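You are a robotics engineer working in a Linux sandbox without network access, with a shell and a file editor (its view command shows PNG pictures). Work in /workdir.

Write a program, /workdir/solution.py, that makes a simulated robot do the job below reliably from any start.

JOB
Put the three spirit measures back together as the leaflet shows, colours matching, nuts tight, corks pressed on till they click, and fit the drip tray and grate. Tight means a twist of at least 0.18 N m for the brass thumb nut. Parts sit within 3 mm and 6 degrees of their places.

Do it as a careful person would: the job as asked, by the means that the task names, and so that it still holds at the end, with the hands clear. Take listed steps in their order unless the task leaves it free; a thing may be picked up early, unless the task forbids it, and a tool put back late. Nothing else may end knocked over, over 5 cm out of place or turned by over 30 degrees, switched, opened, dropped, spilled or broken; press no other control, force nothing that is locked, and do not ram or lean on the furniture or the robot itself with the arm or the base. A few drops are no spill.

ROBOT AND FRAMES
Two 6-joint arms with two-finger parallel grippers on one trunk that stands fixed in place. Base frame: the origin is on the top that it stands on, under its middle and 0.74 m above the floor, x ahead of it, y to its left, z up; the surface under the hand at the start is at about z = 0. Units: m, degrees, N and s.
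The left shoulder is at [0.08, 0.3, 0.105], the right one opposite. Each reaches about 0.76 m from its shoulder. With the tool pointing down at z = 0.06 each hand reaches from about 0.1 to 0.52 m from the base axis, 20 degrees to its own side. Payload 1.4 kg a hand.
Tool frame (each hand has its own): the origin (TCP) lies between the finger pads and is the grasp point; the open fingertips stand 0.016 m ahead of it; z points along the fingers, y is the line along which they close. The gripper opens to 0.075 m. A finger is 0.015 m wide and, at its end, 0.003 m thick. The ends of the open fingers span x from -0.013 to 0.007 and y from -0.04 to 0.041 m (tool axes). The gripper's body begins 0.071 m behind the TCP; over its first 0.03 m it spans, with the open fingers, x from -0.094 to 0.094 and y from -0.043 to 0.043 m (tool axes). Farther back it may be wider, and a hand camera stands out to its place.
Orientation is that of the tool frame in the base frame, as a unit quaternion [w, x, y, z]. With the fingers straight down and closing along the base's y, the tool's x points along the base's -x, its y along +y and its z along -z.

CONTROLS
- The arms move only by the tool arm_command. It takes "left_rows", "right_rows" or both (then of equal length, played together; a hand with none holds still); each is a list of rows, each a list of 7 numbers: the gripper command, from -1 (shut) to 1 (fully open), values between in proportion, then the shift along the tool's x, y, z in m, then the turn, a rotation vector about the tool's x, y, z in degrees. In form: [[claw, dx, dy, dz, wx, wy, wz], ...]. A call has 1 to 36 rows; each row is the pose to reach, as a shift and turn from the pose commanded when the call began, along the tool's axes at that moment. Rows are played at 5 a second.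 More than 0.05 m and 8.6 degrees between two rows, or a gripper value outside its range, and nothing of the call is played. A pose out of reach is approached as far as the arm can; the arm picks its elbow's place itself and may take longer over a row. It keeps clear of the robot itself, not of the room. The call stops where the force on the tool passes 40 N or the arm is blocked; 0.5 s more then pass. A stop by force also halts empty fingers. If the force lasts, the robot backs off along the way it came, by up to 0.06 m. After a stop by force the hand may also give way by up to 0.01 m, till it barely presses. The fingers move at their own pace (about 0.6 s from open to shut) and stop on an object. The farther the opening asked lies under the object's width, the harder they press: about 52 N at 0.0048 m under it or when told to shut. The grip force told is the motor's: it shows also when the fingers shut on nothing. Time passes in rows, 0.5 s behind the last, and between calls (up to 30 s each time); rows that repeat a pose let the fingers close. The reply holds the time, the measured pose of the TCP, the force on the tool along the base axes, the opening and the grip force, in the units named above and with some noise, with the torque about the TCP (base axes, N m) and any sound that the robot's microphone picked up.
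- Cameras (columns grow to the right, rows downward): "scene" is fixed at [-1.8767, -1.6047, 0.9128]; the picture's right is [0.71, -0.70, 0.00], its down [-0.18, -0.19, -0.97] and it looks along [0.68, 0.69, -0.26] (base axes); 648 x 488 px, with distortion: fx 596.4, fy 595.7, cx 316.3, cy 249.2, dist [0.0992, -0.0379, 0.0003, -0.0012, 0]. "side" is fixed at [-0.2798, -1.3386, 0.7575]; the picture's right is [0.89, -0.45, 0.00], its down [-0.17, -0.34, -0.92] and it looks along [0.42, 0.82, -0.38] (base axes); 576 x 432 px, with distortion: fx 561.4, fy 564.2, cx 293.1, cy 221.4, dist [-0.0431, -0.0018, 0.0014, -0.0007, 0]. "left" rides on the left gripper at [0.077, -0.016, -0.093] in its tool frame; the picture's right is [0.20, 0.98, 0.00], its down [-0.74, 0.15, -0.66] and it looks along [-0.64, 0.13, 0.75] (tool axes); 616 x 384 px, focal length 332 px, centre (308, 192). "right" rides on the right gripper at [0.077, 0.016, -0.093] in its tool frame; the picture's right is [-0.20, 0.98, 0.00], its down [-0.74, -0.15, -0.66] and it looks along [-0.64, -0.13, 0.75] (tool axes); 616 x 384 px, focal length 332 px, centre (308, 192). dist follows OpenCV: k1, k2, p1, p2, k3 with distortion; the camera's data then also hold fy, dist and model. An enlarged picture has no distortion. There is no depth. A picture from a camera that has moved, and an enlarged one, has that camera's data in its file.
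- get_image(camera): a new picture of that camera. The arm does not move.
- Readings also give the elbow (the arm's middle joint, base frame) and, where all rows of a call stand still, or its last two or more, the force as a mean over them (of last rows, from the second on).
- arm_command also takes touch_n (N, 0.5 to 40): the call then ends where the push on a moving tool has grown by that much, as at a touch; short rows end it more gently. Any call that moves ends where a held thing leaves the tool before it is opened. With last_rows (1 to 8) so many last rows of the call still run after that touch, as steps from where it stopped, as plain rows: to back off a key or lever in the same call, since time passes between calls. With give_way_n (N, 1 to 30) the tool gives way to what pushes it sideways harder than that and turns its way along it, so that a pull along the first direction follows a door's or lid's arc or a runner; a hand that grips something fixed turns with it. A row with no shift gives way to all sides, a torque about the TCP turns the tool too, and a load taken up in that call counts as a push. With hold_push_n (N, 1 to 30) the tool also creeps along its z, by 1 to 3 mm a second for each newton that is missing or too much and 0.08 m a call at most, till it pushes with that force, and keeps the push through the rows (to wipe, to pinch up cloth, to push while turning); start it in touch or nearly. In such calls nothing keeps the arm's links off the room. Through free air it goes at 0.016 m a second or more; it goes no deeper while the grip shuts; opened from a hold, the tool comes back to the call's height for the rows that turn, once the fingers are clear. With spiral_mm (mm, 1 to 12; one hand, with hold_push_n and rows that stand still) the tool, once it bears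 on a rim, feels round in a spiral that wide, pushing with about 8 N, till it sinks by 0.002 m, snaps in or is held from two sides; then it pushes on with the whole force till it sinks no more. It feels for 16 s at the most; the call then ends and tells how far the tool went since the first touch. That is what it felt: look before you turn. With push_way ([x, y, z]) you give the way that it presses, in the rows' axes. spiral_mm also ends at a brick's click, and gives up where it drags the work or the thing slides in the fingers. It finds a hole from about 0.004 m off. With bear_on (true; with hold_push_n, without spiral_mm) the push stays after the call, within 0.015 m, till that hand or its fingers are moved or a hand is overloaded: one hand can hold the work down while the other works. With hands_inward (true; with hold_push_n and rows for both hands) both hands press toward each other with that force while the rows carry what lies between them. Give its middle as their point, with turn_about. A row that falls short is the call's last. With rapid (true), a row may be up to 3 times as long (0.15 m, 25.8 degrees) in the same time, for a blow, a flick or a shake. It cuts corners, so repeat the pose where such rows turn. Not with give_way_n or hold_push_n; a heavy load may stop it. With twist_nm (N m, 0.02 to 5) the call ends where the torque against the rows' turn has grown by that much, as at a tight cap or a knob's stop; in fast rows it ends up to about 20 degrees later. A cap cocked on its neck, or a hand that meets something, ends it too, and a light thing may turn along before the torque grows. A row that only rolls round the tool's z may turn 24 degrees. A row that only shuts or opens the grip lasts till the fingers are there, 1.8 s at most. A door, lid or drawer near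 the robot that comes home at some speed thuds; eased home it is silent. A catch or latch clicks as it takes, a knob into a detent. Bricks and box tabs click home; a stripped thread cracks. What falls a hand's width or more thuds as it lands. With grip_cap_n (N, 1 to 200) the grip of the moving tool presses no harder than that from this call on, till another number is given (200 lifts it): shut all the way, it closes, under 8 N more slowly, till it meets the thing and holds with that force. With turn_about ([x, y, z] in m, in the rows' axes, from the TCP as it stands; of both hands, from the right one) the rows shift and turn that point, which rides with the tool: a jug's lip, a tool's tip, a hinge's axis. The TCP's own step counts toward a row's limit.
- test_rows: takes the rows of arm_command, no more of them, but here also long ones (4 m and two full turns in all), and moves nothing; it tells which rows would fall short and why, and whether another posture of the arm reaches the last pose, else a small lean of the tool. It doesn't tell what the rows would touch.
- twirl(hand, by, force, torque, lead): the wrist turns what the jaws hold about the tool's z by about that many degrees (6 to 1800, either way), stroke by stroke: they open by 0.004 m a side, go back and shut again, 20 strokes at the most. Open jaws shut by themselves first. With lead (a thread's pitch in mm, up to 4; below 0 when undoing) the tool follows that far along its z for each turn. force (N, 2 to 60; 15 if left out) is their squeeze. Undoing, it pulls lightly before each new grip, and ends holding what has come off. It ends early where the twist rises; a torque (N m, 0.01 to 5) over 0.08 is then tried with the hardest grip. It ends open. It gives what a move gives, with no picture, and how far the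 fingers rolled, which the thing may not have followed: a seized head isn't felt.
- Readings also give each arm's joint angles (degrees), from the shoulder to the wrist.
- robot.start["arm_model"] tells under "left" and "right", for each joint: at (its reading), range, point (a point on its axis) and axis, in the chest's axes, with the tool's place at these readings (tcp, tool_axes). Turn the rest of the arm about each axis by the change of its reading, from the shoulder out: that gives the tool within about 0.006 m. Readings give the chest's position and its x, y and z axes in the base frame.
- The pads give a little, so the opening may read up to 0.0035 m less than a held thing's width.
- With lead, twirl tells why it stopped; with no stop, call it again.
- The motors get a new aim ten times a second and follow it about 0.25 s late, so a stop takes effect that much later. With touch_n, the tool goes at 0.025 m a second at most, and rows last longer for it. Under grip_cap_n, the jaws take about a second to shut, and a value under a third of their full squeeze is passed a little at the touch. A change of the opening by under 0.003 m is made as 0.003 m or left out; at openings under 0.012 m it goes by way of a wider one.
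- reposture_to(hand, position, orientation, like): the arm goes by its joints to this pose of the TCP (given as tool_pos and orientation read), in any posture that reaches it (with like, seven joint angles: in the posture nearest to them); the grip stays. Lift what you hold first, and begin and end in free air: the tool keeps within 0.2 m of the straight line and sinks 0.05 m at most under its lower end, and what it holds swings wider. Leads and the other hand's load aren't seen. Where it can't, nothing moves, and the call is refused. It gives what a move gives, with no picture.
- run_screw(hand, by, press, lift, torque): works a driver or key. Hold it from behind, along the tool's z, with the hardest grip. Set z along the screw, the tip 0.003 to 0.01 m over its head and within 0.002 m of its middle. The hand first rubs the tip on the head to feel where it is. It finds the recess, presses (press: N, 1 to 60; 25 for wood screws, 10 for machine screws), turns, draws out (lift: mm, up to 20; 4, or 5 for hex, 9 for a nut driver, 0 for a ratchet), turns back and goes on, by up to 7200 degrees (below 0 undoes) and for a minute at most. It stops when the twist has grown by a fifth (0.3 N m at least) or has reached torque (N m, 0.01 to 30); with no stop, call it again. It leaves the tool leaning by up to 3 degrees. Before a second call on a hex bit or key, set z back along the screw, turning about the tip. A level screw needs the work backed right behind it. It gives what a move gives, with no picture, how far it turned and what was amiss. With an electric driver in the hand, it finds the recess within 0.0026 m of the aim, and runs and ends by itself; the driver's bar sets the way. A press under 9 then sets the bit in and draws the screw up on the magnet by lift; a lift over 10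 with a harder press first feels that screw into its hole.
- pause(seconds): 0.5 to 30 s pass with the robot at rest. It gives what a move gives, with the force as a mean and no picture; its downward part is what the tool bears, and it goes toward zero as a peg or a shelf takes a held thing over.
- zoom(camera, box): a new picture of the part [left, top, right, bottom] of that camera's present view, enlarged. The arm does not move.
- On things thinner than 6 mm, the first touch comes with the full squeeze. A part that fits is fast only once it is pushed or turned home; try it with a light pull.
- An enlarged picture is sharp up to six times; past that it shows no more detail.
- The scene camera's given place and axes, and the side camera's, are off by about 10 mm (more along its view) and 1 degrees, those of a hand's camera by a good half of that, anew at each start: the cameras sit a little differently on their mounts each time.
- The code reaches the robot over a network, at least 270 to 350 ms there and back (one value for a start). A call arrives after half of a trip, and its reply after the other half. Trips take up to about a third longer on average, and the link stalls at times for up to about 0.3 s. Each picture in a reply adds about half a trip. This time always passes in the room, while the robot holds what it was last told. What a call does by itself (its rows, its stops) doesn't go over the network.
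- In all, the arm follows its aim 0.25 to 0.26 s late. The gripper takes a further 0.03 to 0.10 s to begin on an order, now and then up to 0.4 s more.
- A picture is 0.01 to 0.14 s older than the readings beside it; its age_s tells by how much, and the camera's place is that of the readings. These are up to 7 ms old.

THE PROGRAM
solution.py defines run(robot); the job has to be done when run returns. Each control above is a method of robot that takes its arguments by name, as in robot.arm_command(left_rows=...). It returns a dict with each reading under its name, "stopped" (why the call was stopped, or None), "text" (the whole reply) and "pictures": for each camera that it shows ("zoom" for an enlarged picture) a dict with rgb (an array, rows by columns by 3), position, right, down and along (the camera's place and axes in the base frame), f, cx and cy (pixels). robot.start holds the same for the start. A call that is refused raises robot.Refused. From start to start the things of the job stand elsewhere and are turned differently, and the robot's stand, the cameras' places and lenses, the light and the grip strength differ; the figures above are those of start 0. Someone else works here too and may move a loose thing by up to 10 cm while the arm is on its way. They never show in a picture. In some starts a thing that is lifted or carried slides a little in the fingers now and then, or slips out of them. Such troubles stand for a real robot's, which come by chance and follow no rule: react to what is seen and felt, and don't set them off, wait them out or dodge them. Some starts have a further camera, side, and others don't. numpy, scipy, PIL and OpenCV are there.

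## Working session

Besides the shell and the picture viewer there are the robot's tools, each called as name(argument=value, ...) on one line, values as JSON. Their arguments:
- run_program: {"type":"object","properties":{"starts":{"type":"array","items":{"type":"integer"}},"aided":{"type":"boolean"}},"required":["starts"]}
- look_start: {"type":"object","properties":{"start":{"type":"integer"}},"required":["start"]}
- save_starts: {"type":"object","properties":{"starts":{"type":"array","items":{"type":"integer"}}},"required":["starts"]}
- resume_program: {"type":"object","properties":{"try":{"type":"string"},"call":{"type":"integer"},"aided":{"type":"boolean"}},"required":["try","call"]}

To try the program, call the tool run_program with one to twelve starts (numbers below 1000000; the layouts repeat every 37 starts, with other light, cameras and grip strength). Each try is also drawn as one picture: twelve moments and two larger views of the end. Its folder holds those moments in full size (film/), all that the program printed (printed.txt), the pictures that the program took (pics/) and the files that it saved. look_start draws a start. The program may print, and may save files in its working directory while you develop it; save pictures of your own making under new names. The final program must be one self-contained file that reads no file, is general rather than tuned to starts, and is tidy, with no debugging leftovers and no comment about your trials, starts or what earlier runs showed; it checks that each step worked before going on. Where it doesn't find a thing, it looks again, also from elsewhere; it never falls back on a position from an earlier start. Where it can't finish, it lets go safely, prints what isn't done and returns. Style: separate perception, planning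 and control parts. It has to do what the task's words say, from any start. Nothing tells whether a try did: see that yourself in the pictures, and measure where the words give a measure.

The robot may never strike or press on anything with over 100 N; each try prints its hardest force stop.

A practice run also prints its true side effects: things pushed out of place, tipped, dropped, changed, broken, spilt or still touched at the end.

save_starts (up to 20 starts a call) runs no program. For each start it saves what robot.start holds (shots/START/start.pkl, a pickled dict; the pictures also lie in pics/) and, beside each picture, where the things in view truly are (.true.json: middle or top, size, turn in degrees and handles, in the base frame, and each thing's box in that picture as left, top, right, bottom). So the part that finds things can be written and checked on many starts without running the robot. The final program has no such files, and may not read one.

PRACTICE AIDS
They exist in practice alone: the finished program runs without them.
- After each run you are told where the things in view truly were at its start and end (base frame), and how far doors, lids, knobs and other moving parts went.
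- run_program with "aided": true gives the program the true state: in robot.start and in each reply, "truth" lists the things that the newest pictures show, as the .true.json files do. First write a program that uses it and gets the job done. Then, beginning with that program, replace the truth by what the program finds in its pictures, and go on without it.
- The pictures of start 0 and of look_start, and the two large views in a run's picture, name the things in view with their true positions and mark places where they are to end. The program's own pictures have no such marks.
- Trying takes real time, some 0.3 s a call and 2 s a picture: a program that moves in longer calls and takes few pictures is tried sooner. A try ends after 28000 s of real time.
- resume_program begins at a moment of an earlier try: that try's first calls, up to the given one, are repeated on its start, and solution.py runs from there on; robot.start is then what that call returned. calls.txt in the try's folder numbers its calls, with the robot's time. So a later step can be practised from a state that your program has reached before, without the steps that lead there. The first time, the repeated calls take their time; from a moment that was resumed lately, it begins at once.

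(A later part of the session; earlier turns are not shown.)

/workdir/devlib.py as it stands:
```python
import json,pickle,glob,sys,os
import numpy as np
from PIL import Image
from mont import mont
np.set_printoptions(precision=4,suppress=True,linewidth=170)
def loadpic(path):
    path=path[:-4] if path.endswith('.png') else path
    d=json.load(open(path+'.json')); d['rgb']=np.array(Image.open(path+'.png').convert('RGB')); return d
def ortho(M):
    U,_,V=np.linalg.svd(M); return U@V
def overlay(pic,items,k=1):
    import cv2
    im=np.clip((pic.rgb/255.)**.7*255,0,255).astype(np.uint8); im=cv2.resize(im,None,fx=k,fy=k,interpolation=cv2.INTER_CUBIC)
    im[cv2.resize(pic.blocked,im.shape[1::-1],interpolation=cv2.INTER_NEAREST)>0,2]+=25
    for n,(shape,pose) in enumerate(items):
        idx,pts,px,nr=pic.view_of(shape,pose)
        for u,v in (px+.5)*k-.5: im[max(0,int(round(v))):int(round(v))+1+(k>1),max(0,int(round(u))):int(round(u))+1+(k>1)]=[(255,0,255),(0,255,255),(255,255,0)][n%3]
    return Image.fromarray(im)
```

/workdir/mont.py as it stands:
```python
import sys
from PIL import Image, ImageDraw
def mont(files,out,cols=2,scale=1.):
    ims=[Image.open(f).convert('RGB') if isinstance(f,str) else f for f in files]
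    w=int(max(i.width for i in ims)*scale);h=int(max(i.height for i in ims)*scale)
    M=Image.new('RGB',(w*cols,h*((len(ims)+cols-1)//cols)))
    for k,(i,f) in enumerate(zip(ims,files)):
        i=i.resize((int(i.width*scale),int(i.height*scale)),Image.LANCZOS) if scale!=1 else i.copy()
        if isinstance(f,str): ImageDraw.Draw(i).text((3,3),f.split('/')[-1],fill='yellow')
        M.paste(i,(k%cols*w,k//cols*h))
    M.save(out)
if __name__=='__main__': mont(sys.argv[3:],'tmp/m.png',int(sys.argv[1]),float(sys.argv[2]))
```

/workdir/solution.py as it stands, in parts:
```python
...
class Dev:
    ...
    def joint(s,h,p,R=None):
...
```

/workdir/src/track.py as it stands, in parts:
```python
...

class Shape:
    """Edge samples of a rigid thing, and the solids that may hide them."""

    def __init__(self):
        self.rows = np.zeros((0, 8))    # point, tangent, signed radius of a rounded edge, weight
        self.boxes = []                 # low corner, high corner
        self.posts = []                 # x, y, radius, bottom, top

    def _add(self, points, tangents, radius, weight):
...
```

View /workdir/tmp/m.png

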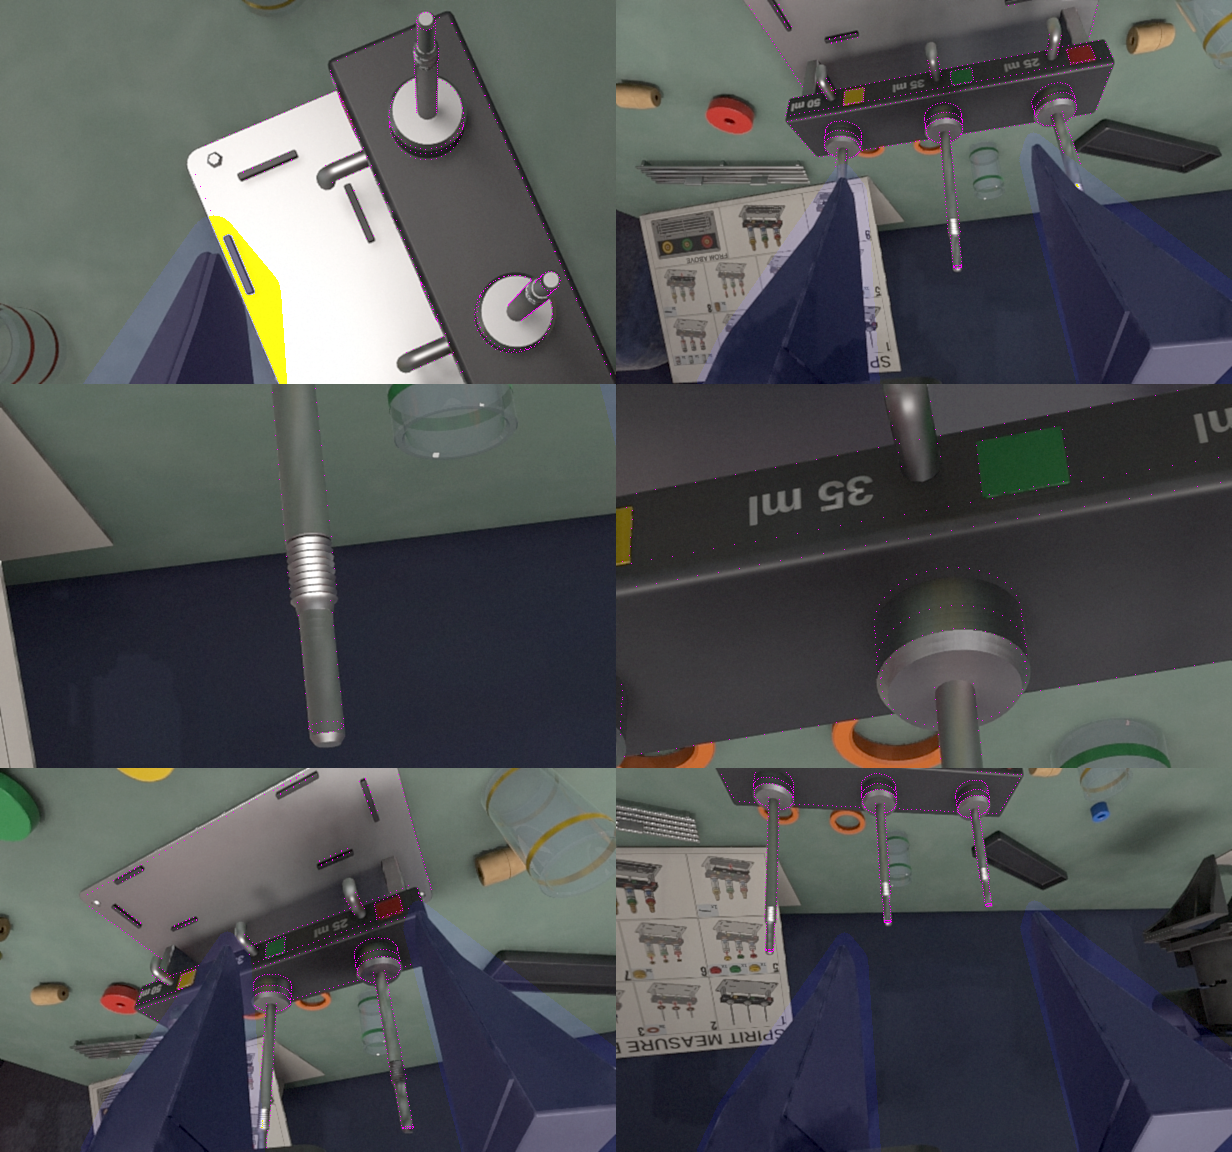

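```bash
cd /workdir; cat > src/head.py <<'E'
"""Puts the bank of three spirit measures together with two arms and their hand cameras."""
import itertools

import cv2
import numpy as np
from scipy.spatial.transform import Rotation

HANDS = ('left', 'right')
UP = np.array([0.0, 0.0, 1.0])
E
cat > src/geom.py <<'E'


# ---------------------------------------------------------------- geometry

def unit(v):
    v = np.asarray(v, float)
    return v / (np.linalg.norm(v, axis=-1, keepdims=True) + 1e-12)


def wrap(angle):
    return (angle + np.pi) % (2 * np.pi) - np.pi


def about(axis, angle):
    """The rotation matrices about axis 0, 1 or 2 for an angle or an array of angles."""
    angle = np.asarray(angle, float)
    i, j = (axis + 1) % 3, (axis + 2) % 3
    R = np.zeros(angle.shape + (3, 3))
    R[..., axis, axis] = 1
    R[..., i, i] = R[..., j, j] = np.cos(angle)
    R[..., j, i] = np.sin(angle)
    R[..., i, j] = -np.sin(angle)
    return R


def turn_of(R):
    return Rotation.from_matrix(R).as_rotvec()


def turn_by(vector):
    return Rotation.from_rotvec(vector).as_matrix()


def turn_between(a, b):
    """The smallest rotation that takes direction a to direction b."""
    axis = np.cross(a, b)
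    return turn_by(unit(axis) * np.arctan2(np.linalg.norm(axis), np.dot(a, b)))


def heading_of(v):
    return np.arctan2(v[1], v[0])


class Pose:
    """A rigid transform: p is the origin, the columns of R are the axes."""

    def __init__(self, p=(0, 0, 0), R=None):
        self.p = np.array(p, float)
        self.R = np.eye(3) if R is None else np.array(R, float)

    def __matmul__(self, other):
        if isinstance(other, Pose):
            return Pose(self.p + self.R @ other.p, self.R @ other.R)
        return np.asarray(other, float) @ self.R.T + self.p

    def inv(self):
        return Pose(-self.R.T @ self.p, self.R.T)

    def shifted(self, d):
        return Pose(self.p + d, self.R)

    def raised(self, height):
        return self.shifted(height * UP)

    def nudged(self, x, pivot):
        """Shifted by x[:3] and turned by the rotation vector x[3:] about the pivot."""
        turn = turn_by(x[3:])
        return Pose(pivot + turn @ (self.p - pivot) + x[:3], turn @ self.R)

    def offset_from(self, other, pivot):
        """The x for which other.nudged(x, pivot) is this pose."""
        turn = self.R @ other.R.T
        return np.r_[self.p - pivot - turn @ (other.p - pivot), turn_of(turn)]

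    def toward(self, other, share):
        return self.nudged(share * other.offset_from(self, self.p), self.p)


# ---------------------------------------------------------------- kinematics
# Joints: base yaw, shoulder, elbow, wrist pitch, wrist swing, roll (radians, the same senses for both arms).

ARM_BASE = {'left': np.array([0.06, 0.3, 0.105]), 'right': np.array([0.06, -0.3, 0.105])}
SHOULDER, UPPER_ARM, FOREARM = np.array([0.02, 0, 0]), np.array([0, 0, 0.264]), np.array([0.245, 0, 0.06])
WRIST, HAND = np.array([0.074, 0, 0]), np.array([0.044, 0, 0.1663])
TOOL_AT_ZERO = np.array([[0, 0, 1.0], [0, 1, 0], [-1, 0, 0]])
JOINT_LOW = np.radians([-148, -88, -88, -88, -88, -118])
JOINT_HIGH = np.radians([148, 118, 80, 88, 88, 118])


def arm_frames(hand, q):
    """For joint angles (..., 6): the places of shoulder, elbow, wrist, swing joint and TCP, and the link axes."""
    q = np.asarray(q, float)
    base = about(2, q[..., 0])
    upper, fore, wrist = (base @ about(1, q[..., 1:n].sum(-1)) for n in (2, 3, 4))
    tool = wrist @ about(2, q[..., 4]) @ about(0, q[..., 5]) @ TOOL_AT_ZERO
    steps = [ARM_BASE[hand] + base @ SHOULDER, upper @ UPPER_ARM, fore @ FOREARM, wrist @ WRIST, tool @ HAND]
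    return np.cumsum(steps, axis=0), (base, upper, fore, wrist, tool)


def forward(hand, q):
    places, axes = arm_frames(hand, q)
    return Pose(places[-1], axes[-1])


def jacobian(hand, q):
    """How the TCP shifts and the tool turns for a small turn of each joint."""
    places, (base, _, _, wrist, tool) = arm_frames(hand, q)
    axes = np.array([UP, base[:, 1], base[:, 1], base[:, 1], wrist[:, 2], tool[:, 2]])
    on_axis = np.array([ARM_BASE[hand], *places[:4], places[3]])
    return np.vstack([np.cross(axes, places[-1] - on_axis).T, axes.T])


def inverse(hand, p, R):
    """Joint angles for tool places (..., 3) and orientations (..., 3, 3); NaN where the arm is too short."""
    w = p - R @ HAND - ARM_BASE[hand]
    yaw = np.arctan2(w[..., 1], w[..., 0])
    rest = about(2, -yaw) @ R @ TOOL_AT_ZERO.T
    swing = np.arcsin(np.clip(rest[..., 1, 0], -1, 1))
    pitch = np.arctan2(-rest[..., 2, 0], rest[..., 0, 0])
    rest = about(2, -swing) @ about(1, -pitch) @ rest
    out = np.hypot(w[..., 0], w[..., 1]) - SHOULDER[0] - WRIST[0] * np.cos(pitch)
    up = w[..., 2] + WRIST[0] * np.sin(pitch)
    span, upper = np.hypot(out, up), UPPER_ARM[2]
    cosine = (upper ** 2 + span ** 2 - FOREARM @ FOREARM) / (2 * upper * span)
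    shoulder = np.arctan2(out, up) - np.arccos(np.where(np.abs(cosine) < 1, cosine, np.nan))
    fore = np.arctan2(FOREARM[2], FOREARM[0]) - np.arctan2(up - upper * np.cos(shoulder), out - upper * np.sin(shoulder))
    roll = np.arctan2(rest[..., 2, 1], rest[..., 1, 1])
    return np.stack([yaw, shoulder, fore - shoulder, pitch - fore, swing, roll], axis=-1)


def joint_room(q):
    """Degrees to the nearest joint limit; far below zero where there is no solution."""
    return np.degrees(np.nan_to_num(np.minimum(q - JOINT_LOW, JOINT_HIGH - q).min(-1), nan=-9))


def tool_axes(heading, lean):
    """Fingers down and closing level, the camera facing 'heading', the fingertips leaning that way by 'lean'."""
    return about(2, heading) @ about(1, np.pi / 2 - np.asarray(lean)) @ TOOL_AT_ZERO


def mirrored(hand, degrees):
    """Joint angles for either hand from those of the right one."""
    return np.radians(degrees) * ((-1, 1, 1, 1, -1, -1) if hand == 'left' else 1)
E
cat > src/coll.py <<'E'


# ---------------------------------------------------------------- planning: room and paths

FINGER_BALLS = np.array([       # x, distance outside the pad, z, radius (tool axes)
    [-0.003, 0.0015, 0.012, 0.004], [-0.005, 0.002, 0.005, 0.005], [-0.012, 0.002, -0.002, 0.005],
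    [-0.003, 0.002, -0.003, 0.005], [-0.006, 0.004, -0.013, 0.007], [-0.020, 0.004, -0.015, 0.007],
    [-0.007, 0.008, -0.029, 0.010], [-0.028, 0.008, -0.031, 0.010], [-0.008, 0.011, -0.047, 0.013],
    [-0.032, 0.011, -0.047, 0.013], [-0.052, 0.011, -0.049, 0.013], [-0.009, 0.012, -0.066, 0.015],
    [-0.034, 0.012, -0.066, 0.015], [-0.058, 0.012, -0.066, 0.015], [-0.080, 0.012, -0.070, 0.015]])
BODY_BALLS = np.array(
    [[x, y, -0.086, 0.017] for x in (-0.011, -0.034, -0.057, -0.079) for y in (-0.028, 0.0, 0.028)]
    + [[-0.044, 0.0, z, 0.032] for z in (-0.115, -0.14, -0.166)])
CAMERA_BALLS = np.array([[0.0, 0.003, -0.122, 0.008], [0.02, 0.007, -0.117, 0.008], [0.04, 0.011, -0.112, 0.008],
                         [0.06, 0.014, -0.107, 0.008], [0.085, 0.018, -0.103, 0.022]])
TRUNK = (0.0, 0.0, 0.03, 1.0), (0.0, 0.0, 0.06, 0.09)


def side_of(hand):
    return 1 if hand == 'right' else -1


def hand_balls(hand, gap, load=None):
    """Balls (x, y, z, radius) in the tool frame that cover the hand and what it holds."""
    finger = FINGER_BALLS + (0, gap / 2, 0, 0)
    balls = [finger, finger * (1, -1, 1, 1), BODY_BALLS, CAMERA_BALLS * (1, side_of(hand), 1, 1)]
    return np.vstack(balls if load is None else balls + [load])


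def arm_balls(hand, q, balls):
    """Centres (n, m, 3) and radii (m) of the hand's balls and of those that cover the arm, for postures (n, 6)."""
    (shoulder, elbow, wrist, swing, tcp), axes = arm_frames(hand, q)
    crook = elbow + axes[2] @ (0.04, 0, 0.06)
    links = [(shoulder + (elbow - shoulder) * t, 0.04) for t in (0.4, 0.6, 0.8, 1.0)]
    links += [(crook + (wrist - crook) * t, 0.036) for t in (0.0, 0.25, 0.5, 0.75, 1.0)]
    links += [((wrist + swing) / 2, 0.038), (swing + axes[3] @ (0, 0, 0.055), 0.036)]
    centres = np.concatenate([tcp[:, None] + balls[:, :3] @ axes[4].swapaxes(1, 2),
                              np.stack([centre for centre, _ in links], axis=1)], axis=1)
    return centres, np.r_[balls[:, 3], [radius for _, radius in links]]


class Obstacles:
    """Upright cylinders, boxes and balls that an arm has to keep clear of."""

    def __init__(self):
        self.posts, self.boxes, self.balls = [], [], np.zeros((0, 4))

    def add_post(self, x, y, radius, top):
        self.posts.append((x, y, radius, top))

    def add_box(self, pose, low, high):
        self.boxes.append((pose, np.add(low, high) / 2, np.subtract(high, low) / 2))

    def distance(self, points):
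        """From each point (..., 3) to the nearest obstacle."""
        shape, points = points.shape[:-1], points.reshape(-1, 3).astype(np.float32)
        nearest = np.full(len(points), np.inf)
        if self.posts:
            x, y, radius, top = np.array(self.posts, np.float32).T
            out, up = np.hypot(points[:, :1] - x, points[:, 1:2] - y) - radius, points[:, 2:] - top
            nearest = (np.hypot(out.clip(0), up.clip(0)) + np.maximum(out, up).clip(None, 0)).min(1)
        for pose, middle, half in self.boxes:
            out = np.abs((points - pose.p) @ pose.R - middle) - half
            nearest = np.minimum(nearest, np.linalg.norm(out.clip(0), axis=1) + out.max(1).clip(None, 0))
        if len(self.balls):
            centres = self.balls[:, :3]
            squared = (points ** 2).sum(1)[:, None] - 2 * points @ centres.T + (centres ** 2).sum(1)
            nearest = np.minimum(nearest, (np.sqrt(squared.clip(0)) - self.balls[:, 3]).min(1))
        return nearest.reshape(shape)

    def clearance(self, hand, q, balls, table_margin=0.0):
        """The least gap between the arm and the obstacles or the table, for postures (n, 6).

        Near the fingertips the table counts as table_margin farther away, so that they may go down to it."""
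        q = np.atleast_2d(q)
        valid = joint_room(q) > 0
        gaps = np.full(len(q), -1.0)
        if valid.any():
            centres, radii = arm_balls(hand, q[valid], balls)
            near_tips = np.r_[balls[:, 2] > -0.035, np.zeros(len(radii) - len(balls), bool)]
            above_table = centres[..., 2] + table_margin * near_tips
            gaps[valid] = (np.minimum(self.distance(centres), above_table) - radii).min(1)
        return gaps


JOINT_LEVER = np.array([0.45, 0.45, 0.35, 0.3, 0.3, 0.25])     # rough travel of the hand (m) per radian


def travel(a, b):
    return np.linalg.norm((np.asarray(b) - a) * JOINT_LEVER, axis=-1)


def plan_path(hand, start, goal, obstacles, balls, margin=0.025):
    """Corners of a joint path from start to goal. Close to its ends it may be as tight as they are."""
    ends = np.clip([start, goal], JOINT_LOW + 1e-3, JOINT_HIGH - 1e-3)
    allowed = np.minimum(obstacles.clearance(hand, ends, balls), margin) - 0.002

    def is_free(a, b):
        q = np.linspace(a, b, int(travel(a, b) / 0.012) + 2)
        need = np.minimum(margin, np.minimum(allowed[0] + 0.15 * travel(ends[0], q), allowed[1] + 0.15 * travel(ends[1], q)))
        return (obstacles.clearance(hand, q, balls) >= need).all()

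    def shortened(path):
        kept = [0]
        while kept[-1] < len(path) - 1:
            kept.append(next(j for j in range(len(path) - 1, kept[-1], -1)
                             if j == kept[-1] + 1 or is_free(path[kept[-1]], path[j])))
        return [path[i] for i in kept]

    if is_free(*ends):
        return list(ends)
    random = np.random.default_rng(0)
    middle = ends.mean(0)
    lifts = [np.radians([0, -s, -e, 0, 0, 0]) for s, e in ((12, 0), (12, 12), (30, 0), (25, 20), (45, 5))]
    routes = [[middle + lift] for lift in lifts] + [[ends[0] + a, ends[1] + b] for a in lifts for b in lifts]
    routes += [[end + lift] for end in ends for lift in lifts]
    for route in sorted(([ends[0], *via, ends[1]] for via in routes), key=lambda r: travel(r[:-1], r[1:]).sum()):
        if all(is_free(a, b) for a, b in zip(route, route[1:])):
            return shortened(route)
    trees = [[[ends[0]]], [[ends[1]]]]
    for attempt in range(1200):
        grown, other = trees[attempt % 2], trees[1 - attempt % 2]
        aim = ends[0] + random.uniform(-0.2, 1.2) * (ends[1] - ends[0]) + random.normal(size=6) * 0.5
        branch = min(grown, key=lambda b: travel(b[-1], aim))
        tip = branch[-1] + (aim - branch[-1]) * min(1, 0.12 / travel(branch[-1], aim))
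        if is_free(branch[-1], tip):
            grown.append(branch + [tip])
            link = min(other, key=lambda b: travel(b[-1], tip))
            if is_free(tip, link[-1]):
                path = grown[-1] + link[::-1]
                return shortened(path[::-1] if attempt % 2 else path)
    return None
E
python3 - <<'E'
import re
s=open('/workdir/src/track.py').read()
i=s.index('class Shape:')
s='\n\n# ---------------------------------------------------------------- perception: fitting shapes to pictures\n\n'+s[i:]
open('/workdir/src/track.py','w').write(s)
E
cat > src/dev1.py <<'E'
import pickle
np.set_printoptions(precision=4,suppress=True,linewidth=170)
def read_q(h,q):
    q=np.radians(np.array(q)[[0,1,3,4,5,6]]); s=side_of(h)
    return np.array([s*q[0],q[1],q[2]-np.pi/2,q[3],-s*(q[4]-np.pi/2),s*q[5]])
def read_pose(o,h): return Pose(o[h+'_tool_pos'],Rotation.from_quat(o[h+'_orientation'],scalar_first=True).as_matrix())
def nominal_cam(h):
    s=side_of(h); U,_,V=np.linalg.svd(np.array([[-.2*s,.98,0],[-.74,-.15*s,-.66],[-.64,-.13*s,.75]]).T); return Pose([.077,.016*s,-.093],U@V)
LOG=[]
class Dev:
    def __init__(s,robot):
        s.r=robot; s.last=robot.start; s.grip={'left':1,'right':1}; s.n=0
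        s.cmd={h:s.pose(h) for h in HANDS}; s.tag=None
    def call(s,name,**k):
        o=getattr(s.r,name)(**k); s.n+=1
        LOG.append(dict(n=s.n,name=name,args=k,tag=s.tag,out={a:b for a,b in o.items() if a!='pictures'},pics={a:{c:d for c,d in b.items() if c!='rgb'} for a,b in o.get('pictures',{}).items()},cmd={h:(c.p,c.R) for h,c in s.cmd.items()}))
        for a,b in o.get('pictures',{}).items(): cv2.imwrite(f'c{s.n:04d}.png',np.asarray(b['rgb'])[:,:,::-1])
        pickle.dump(LOG,open('log.pkl','wb'))
        if 'left_tool_pos' in o: s.last=o
        return o
    def pose(s,h): return read_pose(s.last,h)
    def play(s,P,**k):
        n=max(map(len,P.values()))
        for i in range(0,n,36):
            kk=dict(k)
            for h,poses in P.items():
                poses=(poses+poses[-1:]*n)[i:min(n,i+36)]; c=s.cmd[h].inv()
                kk[h+'_rows']=[[float(x) for x in [s.grip[h],*(c@p).p,*np.degrees(turn_of((c@p).R))]] for p in poses]
                s.cmd[h]=poses[-1]
            o=s.call('arm_command',**kk)
            if o['stopped']: print('STOP',s.n,o['stopped']); break
        return o
    def line(s,h,T,step=.03,hold=0,**k):
        x=T.offset_from(s.cmd[h],s.cmd[h].p); n=int(max(np.linalg.norm(x[:3])/step,np.linalg.norm(x[3:])/.12))+1
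        return s.play({h:[s.cmd[h].toward(T,t) for t in np.arange(1,n+1)/n]+[T]*hold},**k)
    def rows(s,h,path):
        out=[]
        for a,b in zip(path,path[1:]):
            n=1
            while True:
                ps=[forward(h,q) for q in np.linspace(a,b,n+1)]; x=np.array([v.offset_from(u,u.p) for u,v in zip(ps,ps[1:])])
                if np.linalg.norm(x[:,:3],axis=1).max()<.045 and np.linalg.norm(x[:,3:],axis=1).max()<.14: break
                n+=1
            out+=ps[1:]
        return out
    def qc(s,h): return inverse(h,s.cmd[h].p,s.cmd[h].R)
    def goto(s,h,q,obs,load=None):
        path=plan_path(h,s.qc(h),q,obs,hand_balls(h,.075*(s.grip[h]+1)/2,load))
        if path is None: print('nopath'); return None
        return s.play({h:s.rows(h,path)})
    def joints(s,A): return s.play({h:s.rows(h,[s.qc(h),q]) for h,q in A.items()})
    def rise(s):
        P={}
        for h in HANDS:
            p=s.pose(h).p
            P[h]=[Pose([p[0]+.0006*t,p[1],max(z,p[2])],tool_axes(0,np.radians(t))) for z,t in((.135,1),(.16,6),(.185,11),(.21,16),(.235,22),(.26,28),(.285,34),(.31,40))]
        s.play(P)
    def zoom(s,h,P,k):
        c=s.pose(h)@nominal_cam(h); v=c.inv()@np.array(P); u,v=np.array([308,192])+331.5*v[:2]/v[2]; w,hh=616/k,384/k
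        u=np.clip(u,w/2,616-w/2); v=np.clip(v,hh/2,384-hh/2)
        return s.call('zoom',camera=h,box=[int(u-w/2),int(v-hh/2),int(u+w/2),int(v+hh/2)])
def look_q(h,T,dist,az,el,obs,pix=(0,-70),gap=.075,margin=.025,seed=0):
    "posture whose camera sees T near pixel offset pix from direction az/el (where the camera is, seen from T)"
    rng=np.random.default_rng(seed); N=1500; cam=nominal_cam(h)
    a=np.radians(az+rng.normal(size=N)*8); e=np.radians(el+rng.normal(size=N)*5); d=dist*(1+rng.normal(size=N)*.08)
    v=np.c_[np.cos(a)*np.cos(e),np.sin(a)*np.cos(e),np.sin(e)]; C=T+v*d[:,None]
    roll=rng.uniform(-np.pi,np.pi,N)
    Rc=about(2,a)@about(1,-np.pi/2-e)@about(2,roll)@turn_between(unit([pix[0],pix[1],331.5]),UP)
    R=Rc@cam.R.T; p=C-R@cam.p; q=inverse(h,p,R)
    ok=(obs.clearance(h,q,hand_balls(h,gap))>margin)&(joint_room(q)>3)
    if not ok.any(): return None
    cost=np.hypot(wrap(a-np.radians(az)),e-np.radians(el))+abs(d/dist-1)+.1*np.abs(q[:,5]); cost[~ok]=9
    return q[np.nanargmin(cost)]
def station_obs(ST,truth=()):
    o=Obstacles()
    for t in TRUNK: o.add_post(*t)
    for y,z in((.085,.188),(0,.202),(-.085,.222)): o.add_post(*(ST@[0,y,0])[:2],.005,z); o.add_post(*(ST@[0,y,0])[:2],.016,.091)
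    o.add_box(ST,(-.027,-.124,0),(.027,.124,.076)); o.add_box(ST,(-.054,-.09,0),(0,.09,.065)); o.add_box(ST,(-.103,-.135,-.01),(.04,.135,.008))
    for t in truth:
        if t['size'][0]<.1: o.add_post(*t['centre'][:2],t['size'][0]/2,t['foot_top_z'][1])
    return o
E
cat > src/e1.py <<'E'
def run(robot):
    d=Dev(robot); d.rise(); h='right'
    ST=Pose([.3444,-.15,0],about(2,.005)); obs=station_obs(ST,robot.start['truth'])
    obs.add_box(Pose([.52,-.47,0],about(1,.35)),(0,-.25,0),(.1,.25,.3)); obs.add_box(Pose(),(.75,-1,0),(1,1,1)); obs.add_box(Pose(),(.2,.2,.2),(.5,.5,.6))
    def look(T,dist,az,el,zooms,**k):
        q=look_q(h,np.array(T),dist,az,el,obs,**k)
        if q is None: print('no',d.tag,dist,az,el); return
        if d.goto(h,q,obs) is None: return
        d.call('get_image',camera=h)
        for P,z in zooms: d.zoom(h,P,z)
    d.tag='station'
    S=lambda *v: ST@np.array(v)
    for az,el,dist in((180,15,.25),(180,45,.24),(215,25,.25),(150,30,.25),(250,35,.27),(270,55,.28),(180,75,.3),(130,55,.3),(320,60,.3)):
        look(S(0,0,.12),dist,az,el,[(S(0,0,.08),3),(S(0,0,.17),3),(S(0,-.085,.19),3),(S(0,.085,.15),3)],pix=(0,-40))
    for az,el in((180,50),(240,60)): look(S(-.06,-.07,.0),.2,az,el,[(S(-.07,-.09,.0),2.5),(S(-.03,-.085,.06),3)])
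    for name,T in dict(ring=(.464,-.259,.004),head=(.365,-.374,.01),ghead=(.166,-.251,.01),nut=(.159,-.384,.006),rtube=(.137,-.072,.028),gtube=(.517,-.114,.035),ytube=(.312,.049,.045),cork=(.365,.036,.012),float=(.435,.158,.009),grate=(.473,-.464,.013),tray=(.569,.113,.009)).items():
        d.tag=name; az=np.degrees(heading_of(ARM_BASE[h]-T))
        z=1.5 if name in('grate','tray') else 2 if 'tube' in name else 3.5
        for da,el,dist in((0,25,.22),(-50,50,.2),(30,75,.22)) if name not in('ghead',) else((60,20,.22),(100,30,.2)):
            look(T,dist*(1.25 if name in('grate','tray','float') else 1),az+da,el,[(T,z)])
E
cat > build.sh <<'E'
#!/bin/sh
# usage: build.sh part1 part2 ... (files in src/)
cd /workdir/src; for f in "$@"; do cat $f.py; done > ../solution.py; python3 -m py_compile ../solution.py; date
E
chmod +x build.sh; ./build.sh head geom coll dev1 e1
cat > fake.py <<'E'
"kinematic stand-in for the robot, to catch slips before a real run"
import pickle,sys,os,numpy as np
ns={};exec(open('/workdir/solution.py').read(),ns)
class Fake:
    Refused=Exception
    def __init__(s,start):
        s.start=pickle.load(open(f'/workdir/shots/{start}/start.pkl','rb'))
        import json; s.start['truth']=json.load(open(f'/workdir/shots/{start}/pics/000_side.true.json'))['things']
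        s.o=dict(s.start);s.t=0;s.pics=0
    def arm_command(s,**k):
        for h in('left','right'):
            if h+'_rows' in k:
                r=np.array(k[h+'_rows']);assert np.isfinite(r).all() and len(r)<=36
                T=ns['read_pose'](s.o,h)@ns['Pose'](r[-1,1:4],ns['turn_by'](np.radians(r[-1,4:])))
                s.o[h+'_tool_pos']=T.p;s.o[h+'_orientation']=ns['Rotation'].from_matrix(T.R).as_quat(scalar_first=True);n=len(r)
        s.t+=n*.2+.8;return dict(s.o,pictures={})
    def get_image(s,camera): s.pics+=1;return dict(s.o,pictures={})
    def zoom(s,camera,box): s.pics+=1;return dict(s.o,pictures={})
os.chdir('/workdir/tmp');f=Fake(sys.argv[1]);ns['run'](f);print(f.t,f.pics)
E
time python3 fake.py 0
```

```text
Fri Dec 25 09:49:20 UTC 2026
no station 0.3 320 60
nopath
nopath
no cork 0.2 -182.23122253038866 50
126.80000000000004 104
real	0m7.926s
user	0m7.794s
sys	0m0.207s
```

run_program(starts=[0,37], aided=true)

```text
start 0: the program ran to its end; ended at 171 s after 144 calls; force stops 3, the hardest at 54 N; side effects: none; picture: runs/008_start0/film.png
truly, at the start (base frame, m): orange seal ring middle [0.464, -0.259, 0.004], turned 13.0 degrees; blue float middle [0.318, 0.267, 0.009], turned 101.0 degrees; red-banded sight tube middle [0.137, -0.072, 0.028], turned 174.0 degrees; red measure head middle [0.365, -0.374, 0.01], turned -139.0 degrees; orange seal ring middle [0.479, -0.179, 0.004], turned 2.0 degrees; blue float middle [0.245, 0.231, 0.009], turned 172.0 degrees; green-banded sight tube middle [0.517, -0.114, 0.035], turned 93.0 degrees; green measure head middle [0.166, -0.251, 0.01], turned -82.0 degrees; orange seal ring middle [0.247, 0.303, 0.004], turned 6.0 degrees; blue float middle [0.435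, 0.158, 0.009], turned 101.0 degrees; yellow-banded sight tube middle [0.312, 0.049, 0.045], turned 178.0 degrees; yellow measure head middle [0.18, -0.139, 0.01], turned -108.0 degrees; black drip tray middle [0.569, 0.113, 0.009], turned 59.0 degrees; steel drip grate middle [0.473, -0.464, 0.013], turned -106.0 degrees; brass thumb nut middle [0.159, -0.384, 0.006], turned -69.0 degrees; bottle cork middle [0.365, 0.036, 0.012], turned 90.0 degrees
truly, at the end (base frame, m): orange seal ring middle [0.464, -0.259, 0.004], turned 13.0 degrees; blue float middle [0.318, 0.267, 0.009], turned 101.0 degrees; red-banded sight tube middle [0.127, -0.038, 0.028], turned -134.0 degrees; red measure head middle [0.365, -0.374, 0.01], turned -139.0 degrees; orange seal ring middle [0.479, -0.179, 0.004], turned 2.0 degrees; blue float middle [0.245, 0.231, 0.009], turned 172.0 degrees; green-banded sight tube middle [0.517, -0.114, 0.035], turned 93.0 degrees; green measure head middle [0.166, -0.251, 0.01], turned -82.0 degrees; orange seal ring middle [0.247, 0.303, 0.004], turned 6.0 degrees; blue float middle [0.435, 0.158, 0.009], turned 101.0 degrees; yellow-banded sight tube middle [0.315, 0.068, 0.02], turned 128.0 degrees; yellow measure head middle [0.179, -0.139, 0.01], turned -108.0 degrees; black drip tray middle [0.569, 0.113, 0.009], turned 59.0 degrees; steel drip grate middle [0.473, -0.464, 0.013], turned -106.0 degrees; brass thumb nut middle [0.159, -0.384, 0.006], turned -69.0 degrees; bottle cork middle [0.365, 0.036, 0.012], turned 90.0 degrees
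no station 0.3 320 60
STOP 94 stopped in row 9 (right hand): the force on the tool passed its limit at 53 N (the readings are from after the stop); the commanded pose is now the measured one
STOP 100 stopped in row 22 (right hand): the force on the tool passed its limit at 40 N (the readings are from after the stop); the commanded pose is now the measured one
nopath
nopath
STOP 106 stopped in row 8 (right hand): the force on the tool passed its limit at 54 N (the readings are from after the stop); the commanded pose is now the measured one
no cork 0.2 -182.23122253038866 50

start 37: the program ran to its end; ended at 155 s after 144 calls; force stops 2, the hardest at 45 N; side effects: none; picture: runs/008_start37/film.png
truly, at the start (base frame, m): orange seal ring middle [0.464, -0.259, 0.004], turned 13.0 degrees; blue float middle [0.318, 0.267, 0.009], turned 101.0 degrees; red-banded sight tube middle [0.137, -0.072, 0.028], turned 174.0 degrees; red measure head middle [0.365, -0.374, 0.01], turned -139.0 degrees; orange seal ring middle [0.479, -0.179, 0.004], turned 2.0 degrees; blue float middle [0.245, 0.231, 0.009], turned 172.0 degrees; green-banded sight tube middle [0.517, -0.114, 0.035], turned 93.0 degrees; orange seal ring middle [0.247, 0.303, 0.004], turned 6.0 degrees; blue float middle [0.435, 0.158, 0.009], turned 101.0 degrees; yellow-banded sight tube middle [0.312, 0.049, 0.045], turned 178.0 degrees; yellow measure head middle [0.18, -0.139, 0.01], turned -108.0 degrees; black drip tray middle [0.569, 0.113, 0.009], turned 59.0 degrees; steel drip grate middle [0.473, -0.464, 0.013], turned -106.0 degrees; brass thumb nut middle [0.159, -0.384, 0.006], turned -69.0 degrees; bottle cork middle [0.365, 0.036, 0.012], turned 90.0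 degrees; brass thumb nut middle [0.101, -0.466, 0.006], turned 6.0 degrees
truly, at the end (base frame, m): orange seal ring middle [0.464, -0.259, 0.004], turned 13.0 degrees; blue float middle [0.318, 0.267, 0.009], turned 101.0 degrees; red-banded sight tube middle [0.126, -0.029, 0.028], turned -128.0 degrees; red measure head middle [0.365, -0.374, 0.01], turned -139.0 degrees; orange seal ring middle [0.479, -0.179, 0.004], turned 2.0 degrees; blue float middle [0.245, 0.231, 0.009], turned 172.0 degrees; green-banded sight tube middle [0.517, -0.114, 0.035], turned 93.0 degrees; green measure head middle [0.166, -0.251, 0.01], turned -82.0 degrees; orange seal ring middle [0.247, 0.303, 0.004], turned 6.0 degrees; blue float middle [0.435, 0.158, 0.009], turned 101.0 degrees; yellow-banded sight tube middle [0.312, 0.049, 0.045], turned 178.0 degrees; yellow measure head middle [0.18, -0.139, 0.01], turned -108.0 degrees; black drip tray middle [0.569, 0.113, 0.009], turned 59.0 degrees; steel drip grate middle [0.473, -0.464, 0.013], turned -106.0 degrees; brass thumb nut middle [0.159, -0.384, 0.006], turned -69.0 degrees; bottle cork middle [0.365, 0.036, 0.012], turned 90.0 degrees
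no station 0.3 320 60
STOP 94 stopped in row 9 (right hand): the force on the tool passed its limit at 45 N (the readings are from after the stop); the commanded pose is now the measured one
STOP 100 stopped in row 21 (right hand): the force on the tool passed its limit at 40 N (the readings are from after the stop); the commanded pose is now the measured one
nopath
nopath
no cork 0.2 -182.23122253038866 50
```

```bash
cd /workdir; ls runs/008_start0 | wc -l; cat >> devlib.py <<'E'
def loadlog(run):
    L=pickle.load(open(run+'/log.pkl','rb'))
    for e in L:
        for k,p in e['pics'].items(): p['file']=f"{run}/c{e['n']:04d}.png"
    return L
def picdata(e):
    p=dict(list(e['pics'].values())[0]); p['rgb']=np.array(Image.open(p['file']).convert('RGB')); return p
E
python3 - <<'E'
from devlib import *
L=loadlog('runs/008_start0')
Z=[e for e in L if e['name']=='zoom' and e['tag']!='station']
print([(e['n'],e['tag']) for e in Z])
mont([e['pics']['zoom']['file'] for e in Z],'tmp/m.png',5,.62)
E
```

```text
111
[(60, 'ring'), (63, 'ring'), (66, 'ring'), (69, 'head'), (72, 'head'), (75, 'head'), (78, 'ghead'), (81, 'ghead'), (84, 'nut'), (87, 'nut'), (90, 'nut'), (93, 'rtube'), (96, 'rtube'), (99, 'rtube'), (102, 'gtube'), (105, 'ytube'), (108, 'ytube'), (111, 'ytube'), (114, 'cork'), (117, 'cork'), (120, 'float'), (123, 'float'), (126, 'float'), (129, 'grate'), (132, 'grate'), (135, 'grate'), (138, 'tray'), (141, 'tray'), (144, 'tray')]
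```

View /workdir/tmp/m.png

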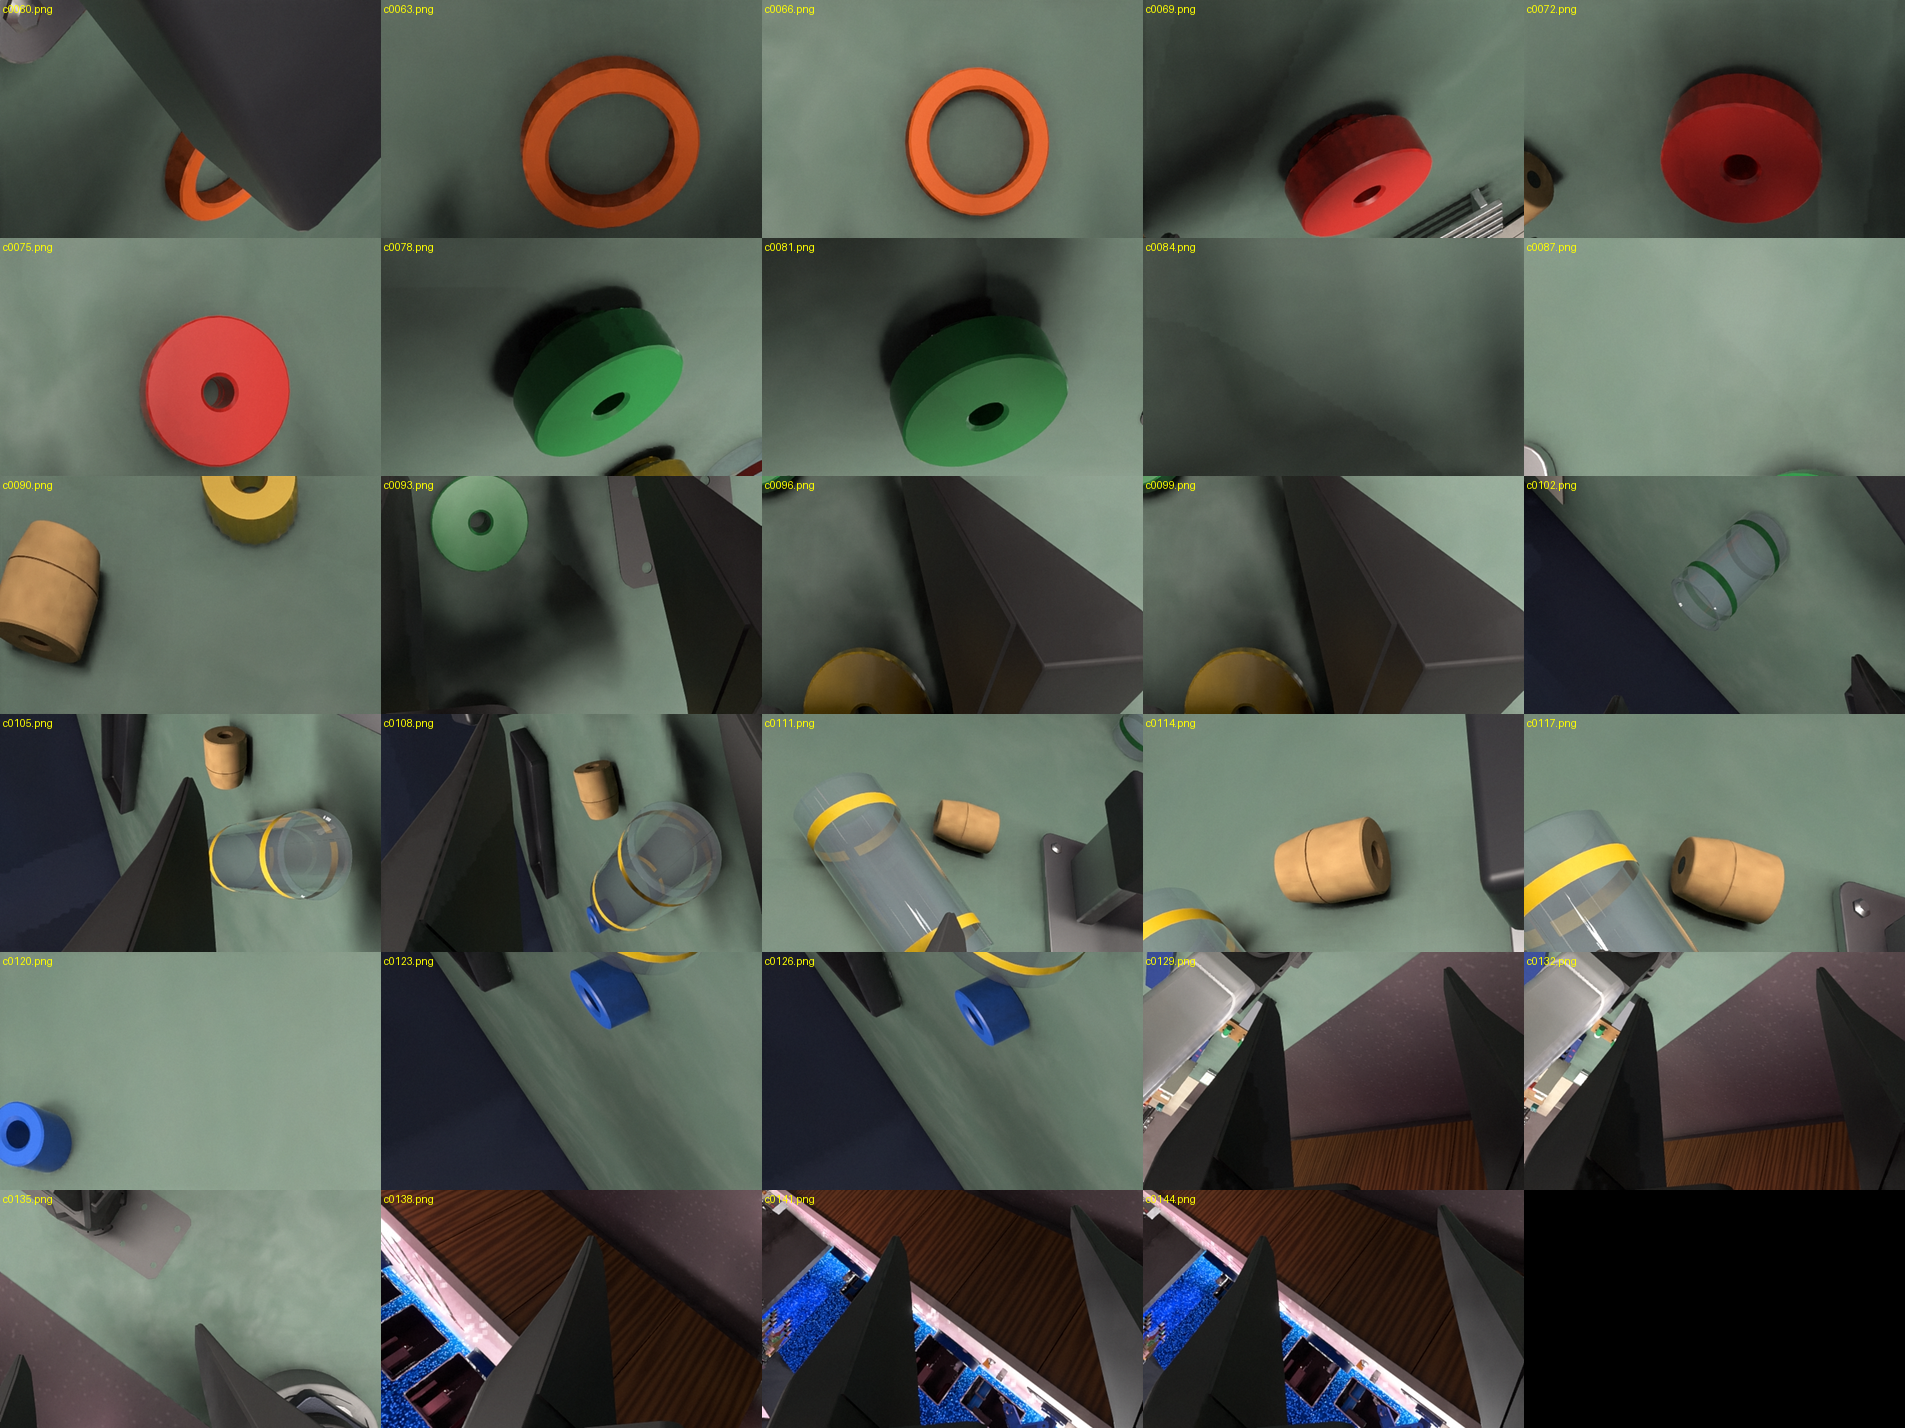

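```bash
cd /workdir; cat > tmp/a.py <<'E'
import sys;sys.path.insert(0,'.')
for f in 'head geom coll dev1'.split(): exec(open(f'src/{f}.py').read())
from devlib import *
L=loadlog('runs/008_start0')
for e in L:
    if e['name']=='arm_command':
        o=e['out'];c=Pose(*e['cmd']['right']);x=read_pose(o,'right').offset_from(c,c.p)
        extra=[l for l in o['text'].split('\n') if not l.startswith(('left','right_','chest','time_s','right joints'))]
        if e['n']<104: print(e['n'],len(e['args']['right_rows']),o['time_s'],(x[:3]*1000).round(1),np.degrees(x[3:]).round(1),np.degrees(read_q('right',o['right_joint angles'])).round(),extra,[k for k in o if k not in L[0]['out']])
E
python3 tmp/a.py | cut -c1-520
```

```text
1 8 2.5 [ 1.1 -1.1 -6.7] [-0.1  1.4 -0. ] [ -0.   5. -28.  74.   0.  -0.] [] []
2 9 5.2 [-2.9 -0.5  1.1] [ 0.   0.3 -0.1] [ 64. -19.  25.  69. -38.  40.] [] []
8 7 10.4 [-0.1 -1.1 -1.9] [-0.2 -0.1 -0.1] [ 22. -12.   7.  75.   9.  36.] [] []
14 7 15.4 [-0.2  1.3  0.9] [-0.9  0.   0.4] [-19. -11.  29.  78.  59. -19.] [] []
20 12 21.5 [-4.1 -2.6 -1.3] [-0.3  0.6  0. ] [ 52. -18.  17.  70. -25.  87.] [] []
26 27 30.7 [-3.1  3.5 -2. ] [-0.4  0.   0.7] [-39.  -1.  52.  84.  84.  61.] [] []
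32 8 36.0 [-1.1  1.3  2.5] [ 0.1 -0.6 -0.2] [-26. -12.  29.  73.  65. 103.] [] []
38 11 41.8 [ 0.7 -0.1  0.4] [ 0.6  0.1 -0.3] [  1. -14.   2.  84.  35.  78.] [] []
44 4 46.2 [-1.6 -0.8 -3.7] [-0.3  0.5  0.3] [ 39. -10.  -5.  83.  -5. 111.] [] []
50 12 52.3 [2.3 0.1 3.5] [-0.4 -0.5  0.1] [-12. -29.  54.  48.  28.  28.] [] []
54 5 56.0 [-0.   0.8  0.1] [-0.6  0.2  0.4] [-27.  19.  24.  80.  40.   0.] [] []
58 14 61.3 [ 4.4 -0.9  2.8] [ 0.  -0.8 -0.1] [-16.   1.  35.  26.  36.  12.] [] []
61 16 66.6 [ 5.2 -0.9  5.5] [ 0.1 -1.2 -0.2] [-1. 24. -2. 57.  5. 49.] [] []
64 9 70.4 [2.2 1.  2.4] [-1.  -0.5 -0. ] [-18.  35. -14.  75.  37.  41.] [] []
67 9 74.2 [2.9 2.7 0.1] [0.6 0.4 0.2] [-33. -28.  54.  31.  25.  -1.] [] []
70 7 77.6 [-0.9 -1.3 -0.8] [ 0.5 -0.3 -0. ] [ -7.   9.  14.  63. -11.  34.] [] []
73 8 81.3 [-1.5  0.6 -0.6] [-0.6  0.2  0.2] [-40.  24.   2.  79.  31.  26.] [] []
76 18 86.8 [ 2.3 -0.7  0.4] [ 0.1  0.1 -0.8] [ -22.  -12.   45.   83.   28. -102.] [] []
79 5 89.8 [-3.   1.1 -1.3] [ 0.1  0.8 -0.6] [   2.  -16.   44.   82.   19. -110.] [] []
82 19 92.6 [73.8 40.6 -0.1] [  8.8  24.2 115.5] [ -2. -25.  45.  82.  16. -95.] ["right hand out of reach, approached as far as the arm can: row 4 (row 4: the arm would meet the robot's body; short by 0.012 m and 9.0 degrees)"] ['right hand out of reach, approached as far as the arm can']
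85 7 96.2 [-32.5 107.4   4.1] [ 15.6  24.  114.2] [ 72. -14.  46.  75. -17. -20.] ["right hand out of reach, approached as far as the arm can: row 7 (row 7: the arm would meet the robot's body; short by 0.015 m and 5.0 degrees)"] ['right hand out of reach, approached as far as the arm can']
88 10 99.6 [ 54.7 146.9 -26.6] [ -6.4  28.6 137.4] [ 38.  20.  26.  88.  -9. -28.] ['right hand out of reach, approached as far as the arm can: row 7 (row 7: joint 4 at its end (1 is at the shoulder); short by 0.009 m and 7.0 degrees)', 'the right forearm leant on something, up to 6 N'] ['right hand out of reach, approached as far as the arm can', 'the right forearm leant on something, up to 6 N']
91 24 102.4 [  49.7 -113.3  -20.2] [-69.6  34.5  -0.1] [ 54.   5.  41.  83.  -9. -40.] ["right hand out of reach, approached as far as the arm can: row 4 (row 4: the arm would meet the robot's body; short by 0.005 m and 4.0 degrees)", 'the right forearm leant on something, up to 6 N'] ['right hand out of reach, approached as far as the arm can', 'the right forearm leant on something, up to 6 N']
94 9 106.2 [  45.  -129.9  -47.3] [-51.9  38.6  15. ] [ 59.  33.  25.  88. -11.   1.] ['stops so far: 1, the hardest at 53 N', 'stopped in row 9 (right hand): the force on the tool passed its limit at 53 N (the readings are from after the stop); the commanded pose is now the measured one'] ['stops so far', 'stopped in row 9 (right hand)']
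97 6 108.6 [ -11.4 -118.2  -60.2] [-48.7  -0.7  30.2] [ 59.  33.  25.  88. -11.   1.] ['right hand out of reach, approached as far as the arm can: row 1 (row 1: joint 4 at its end (1 is at the shoulder); short by 0.008 m and 7.0 degrees)', 'stops so far: 1, the hardest at 53 N'] ['right hand out of reach, approached as far as the arm can', 'stops so far']
100 25 115.1 [-33.9  77.8  31.7] [-54.8 -15.7  14. ] [ 50.  22.  -4.  54. -44.  -6.] ['stops so far: 2, the hardest at 53 N', 'stopped in row 22 (right hand): the force on the tool passed its limit at 40 N (the readings are from after the stop); the commanded pose is now the measured one'] ['stops so far', 'stopped in row 22 (right hand)']
103 17 125.4 [-10.5   7.9 -68.2] [-45.  -27.7   9.4] [ 80.  26.  18.  41. -49. -22.] ['stops so far: 2, the hardest at 53 N'] ['stops so far']
```

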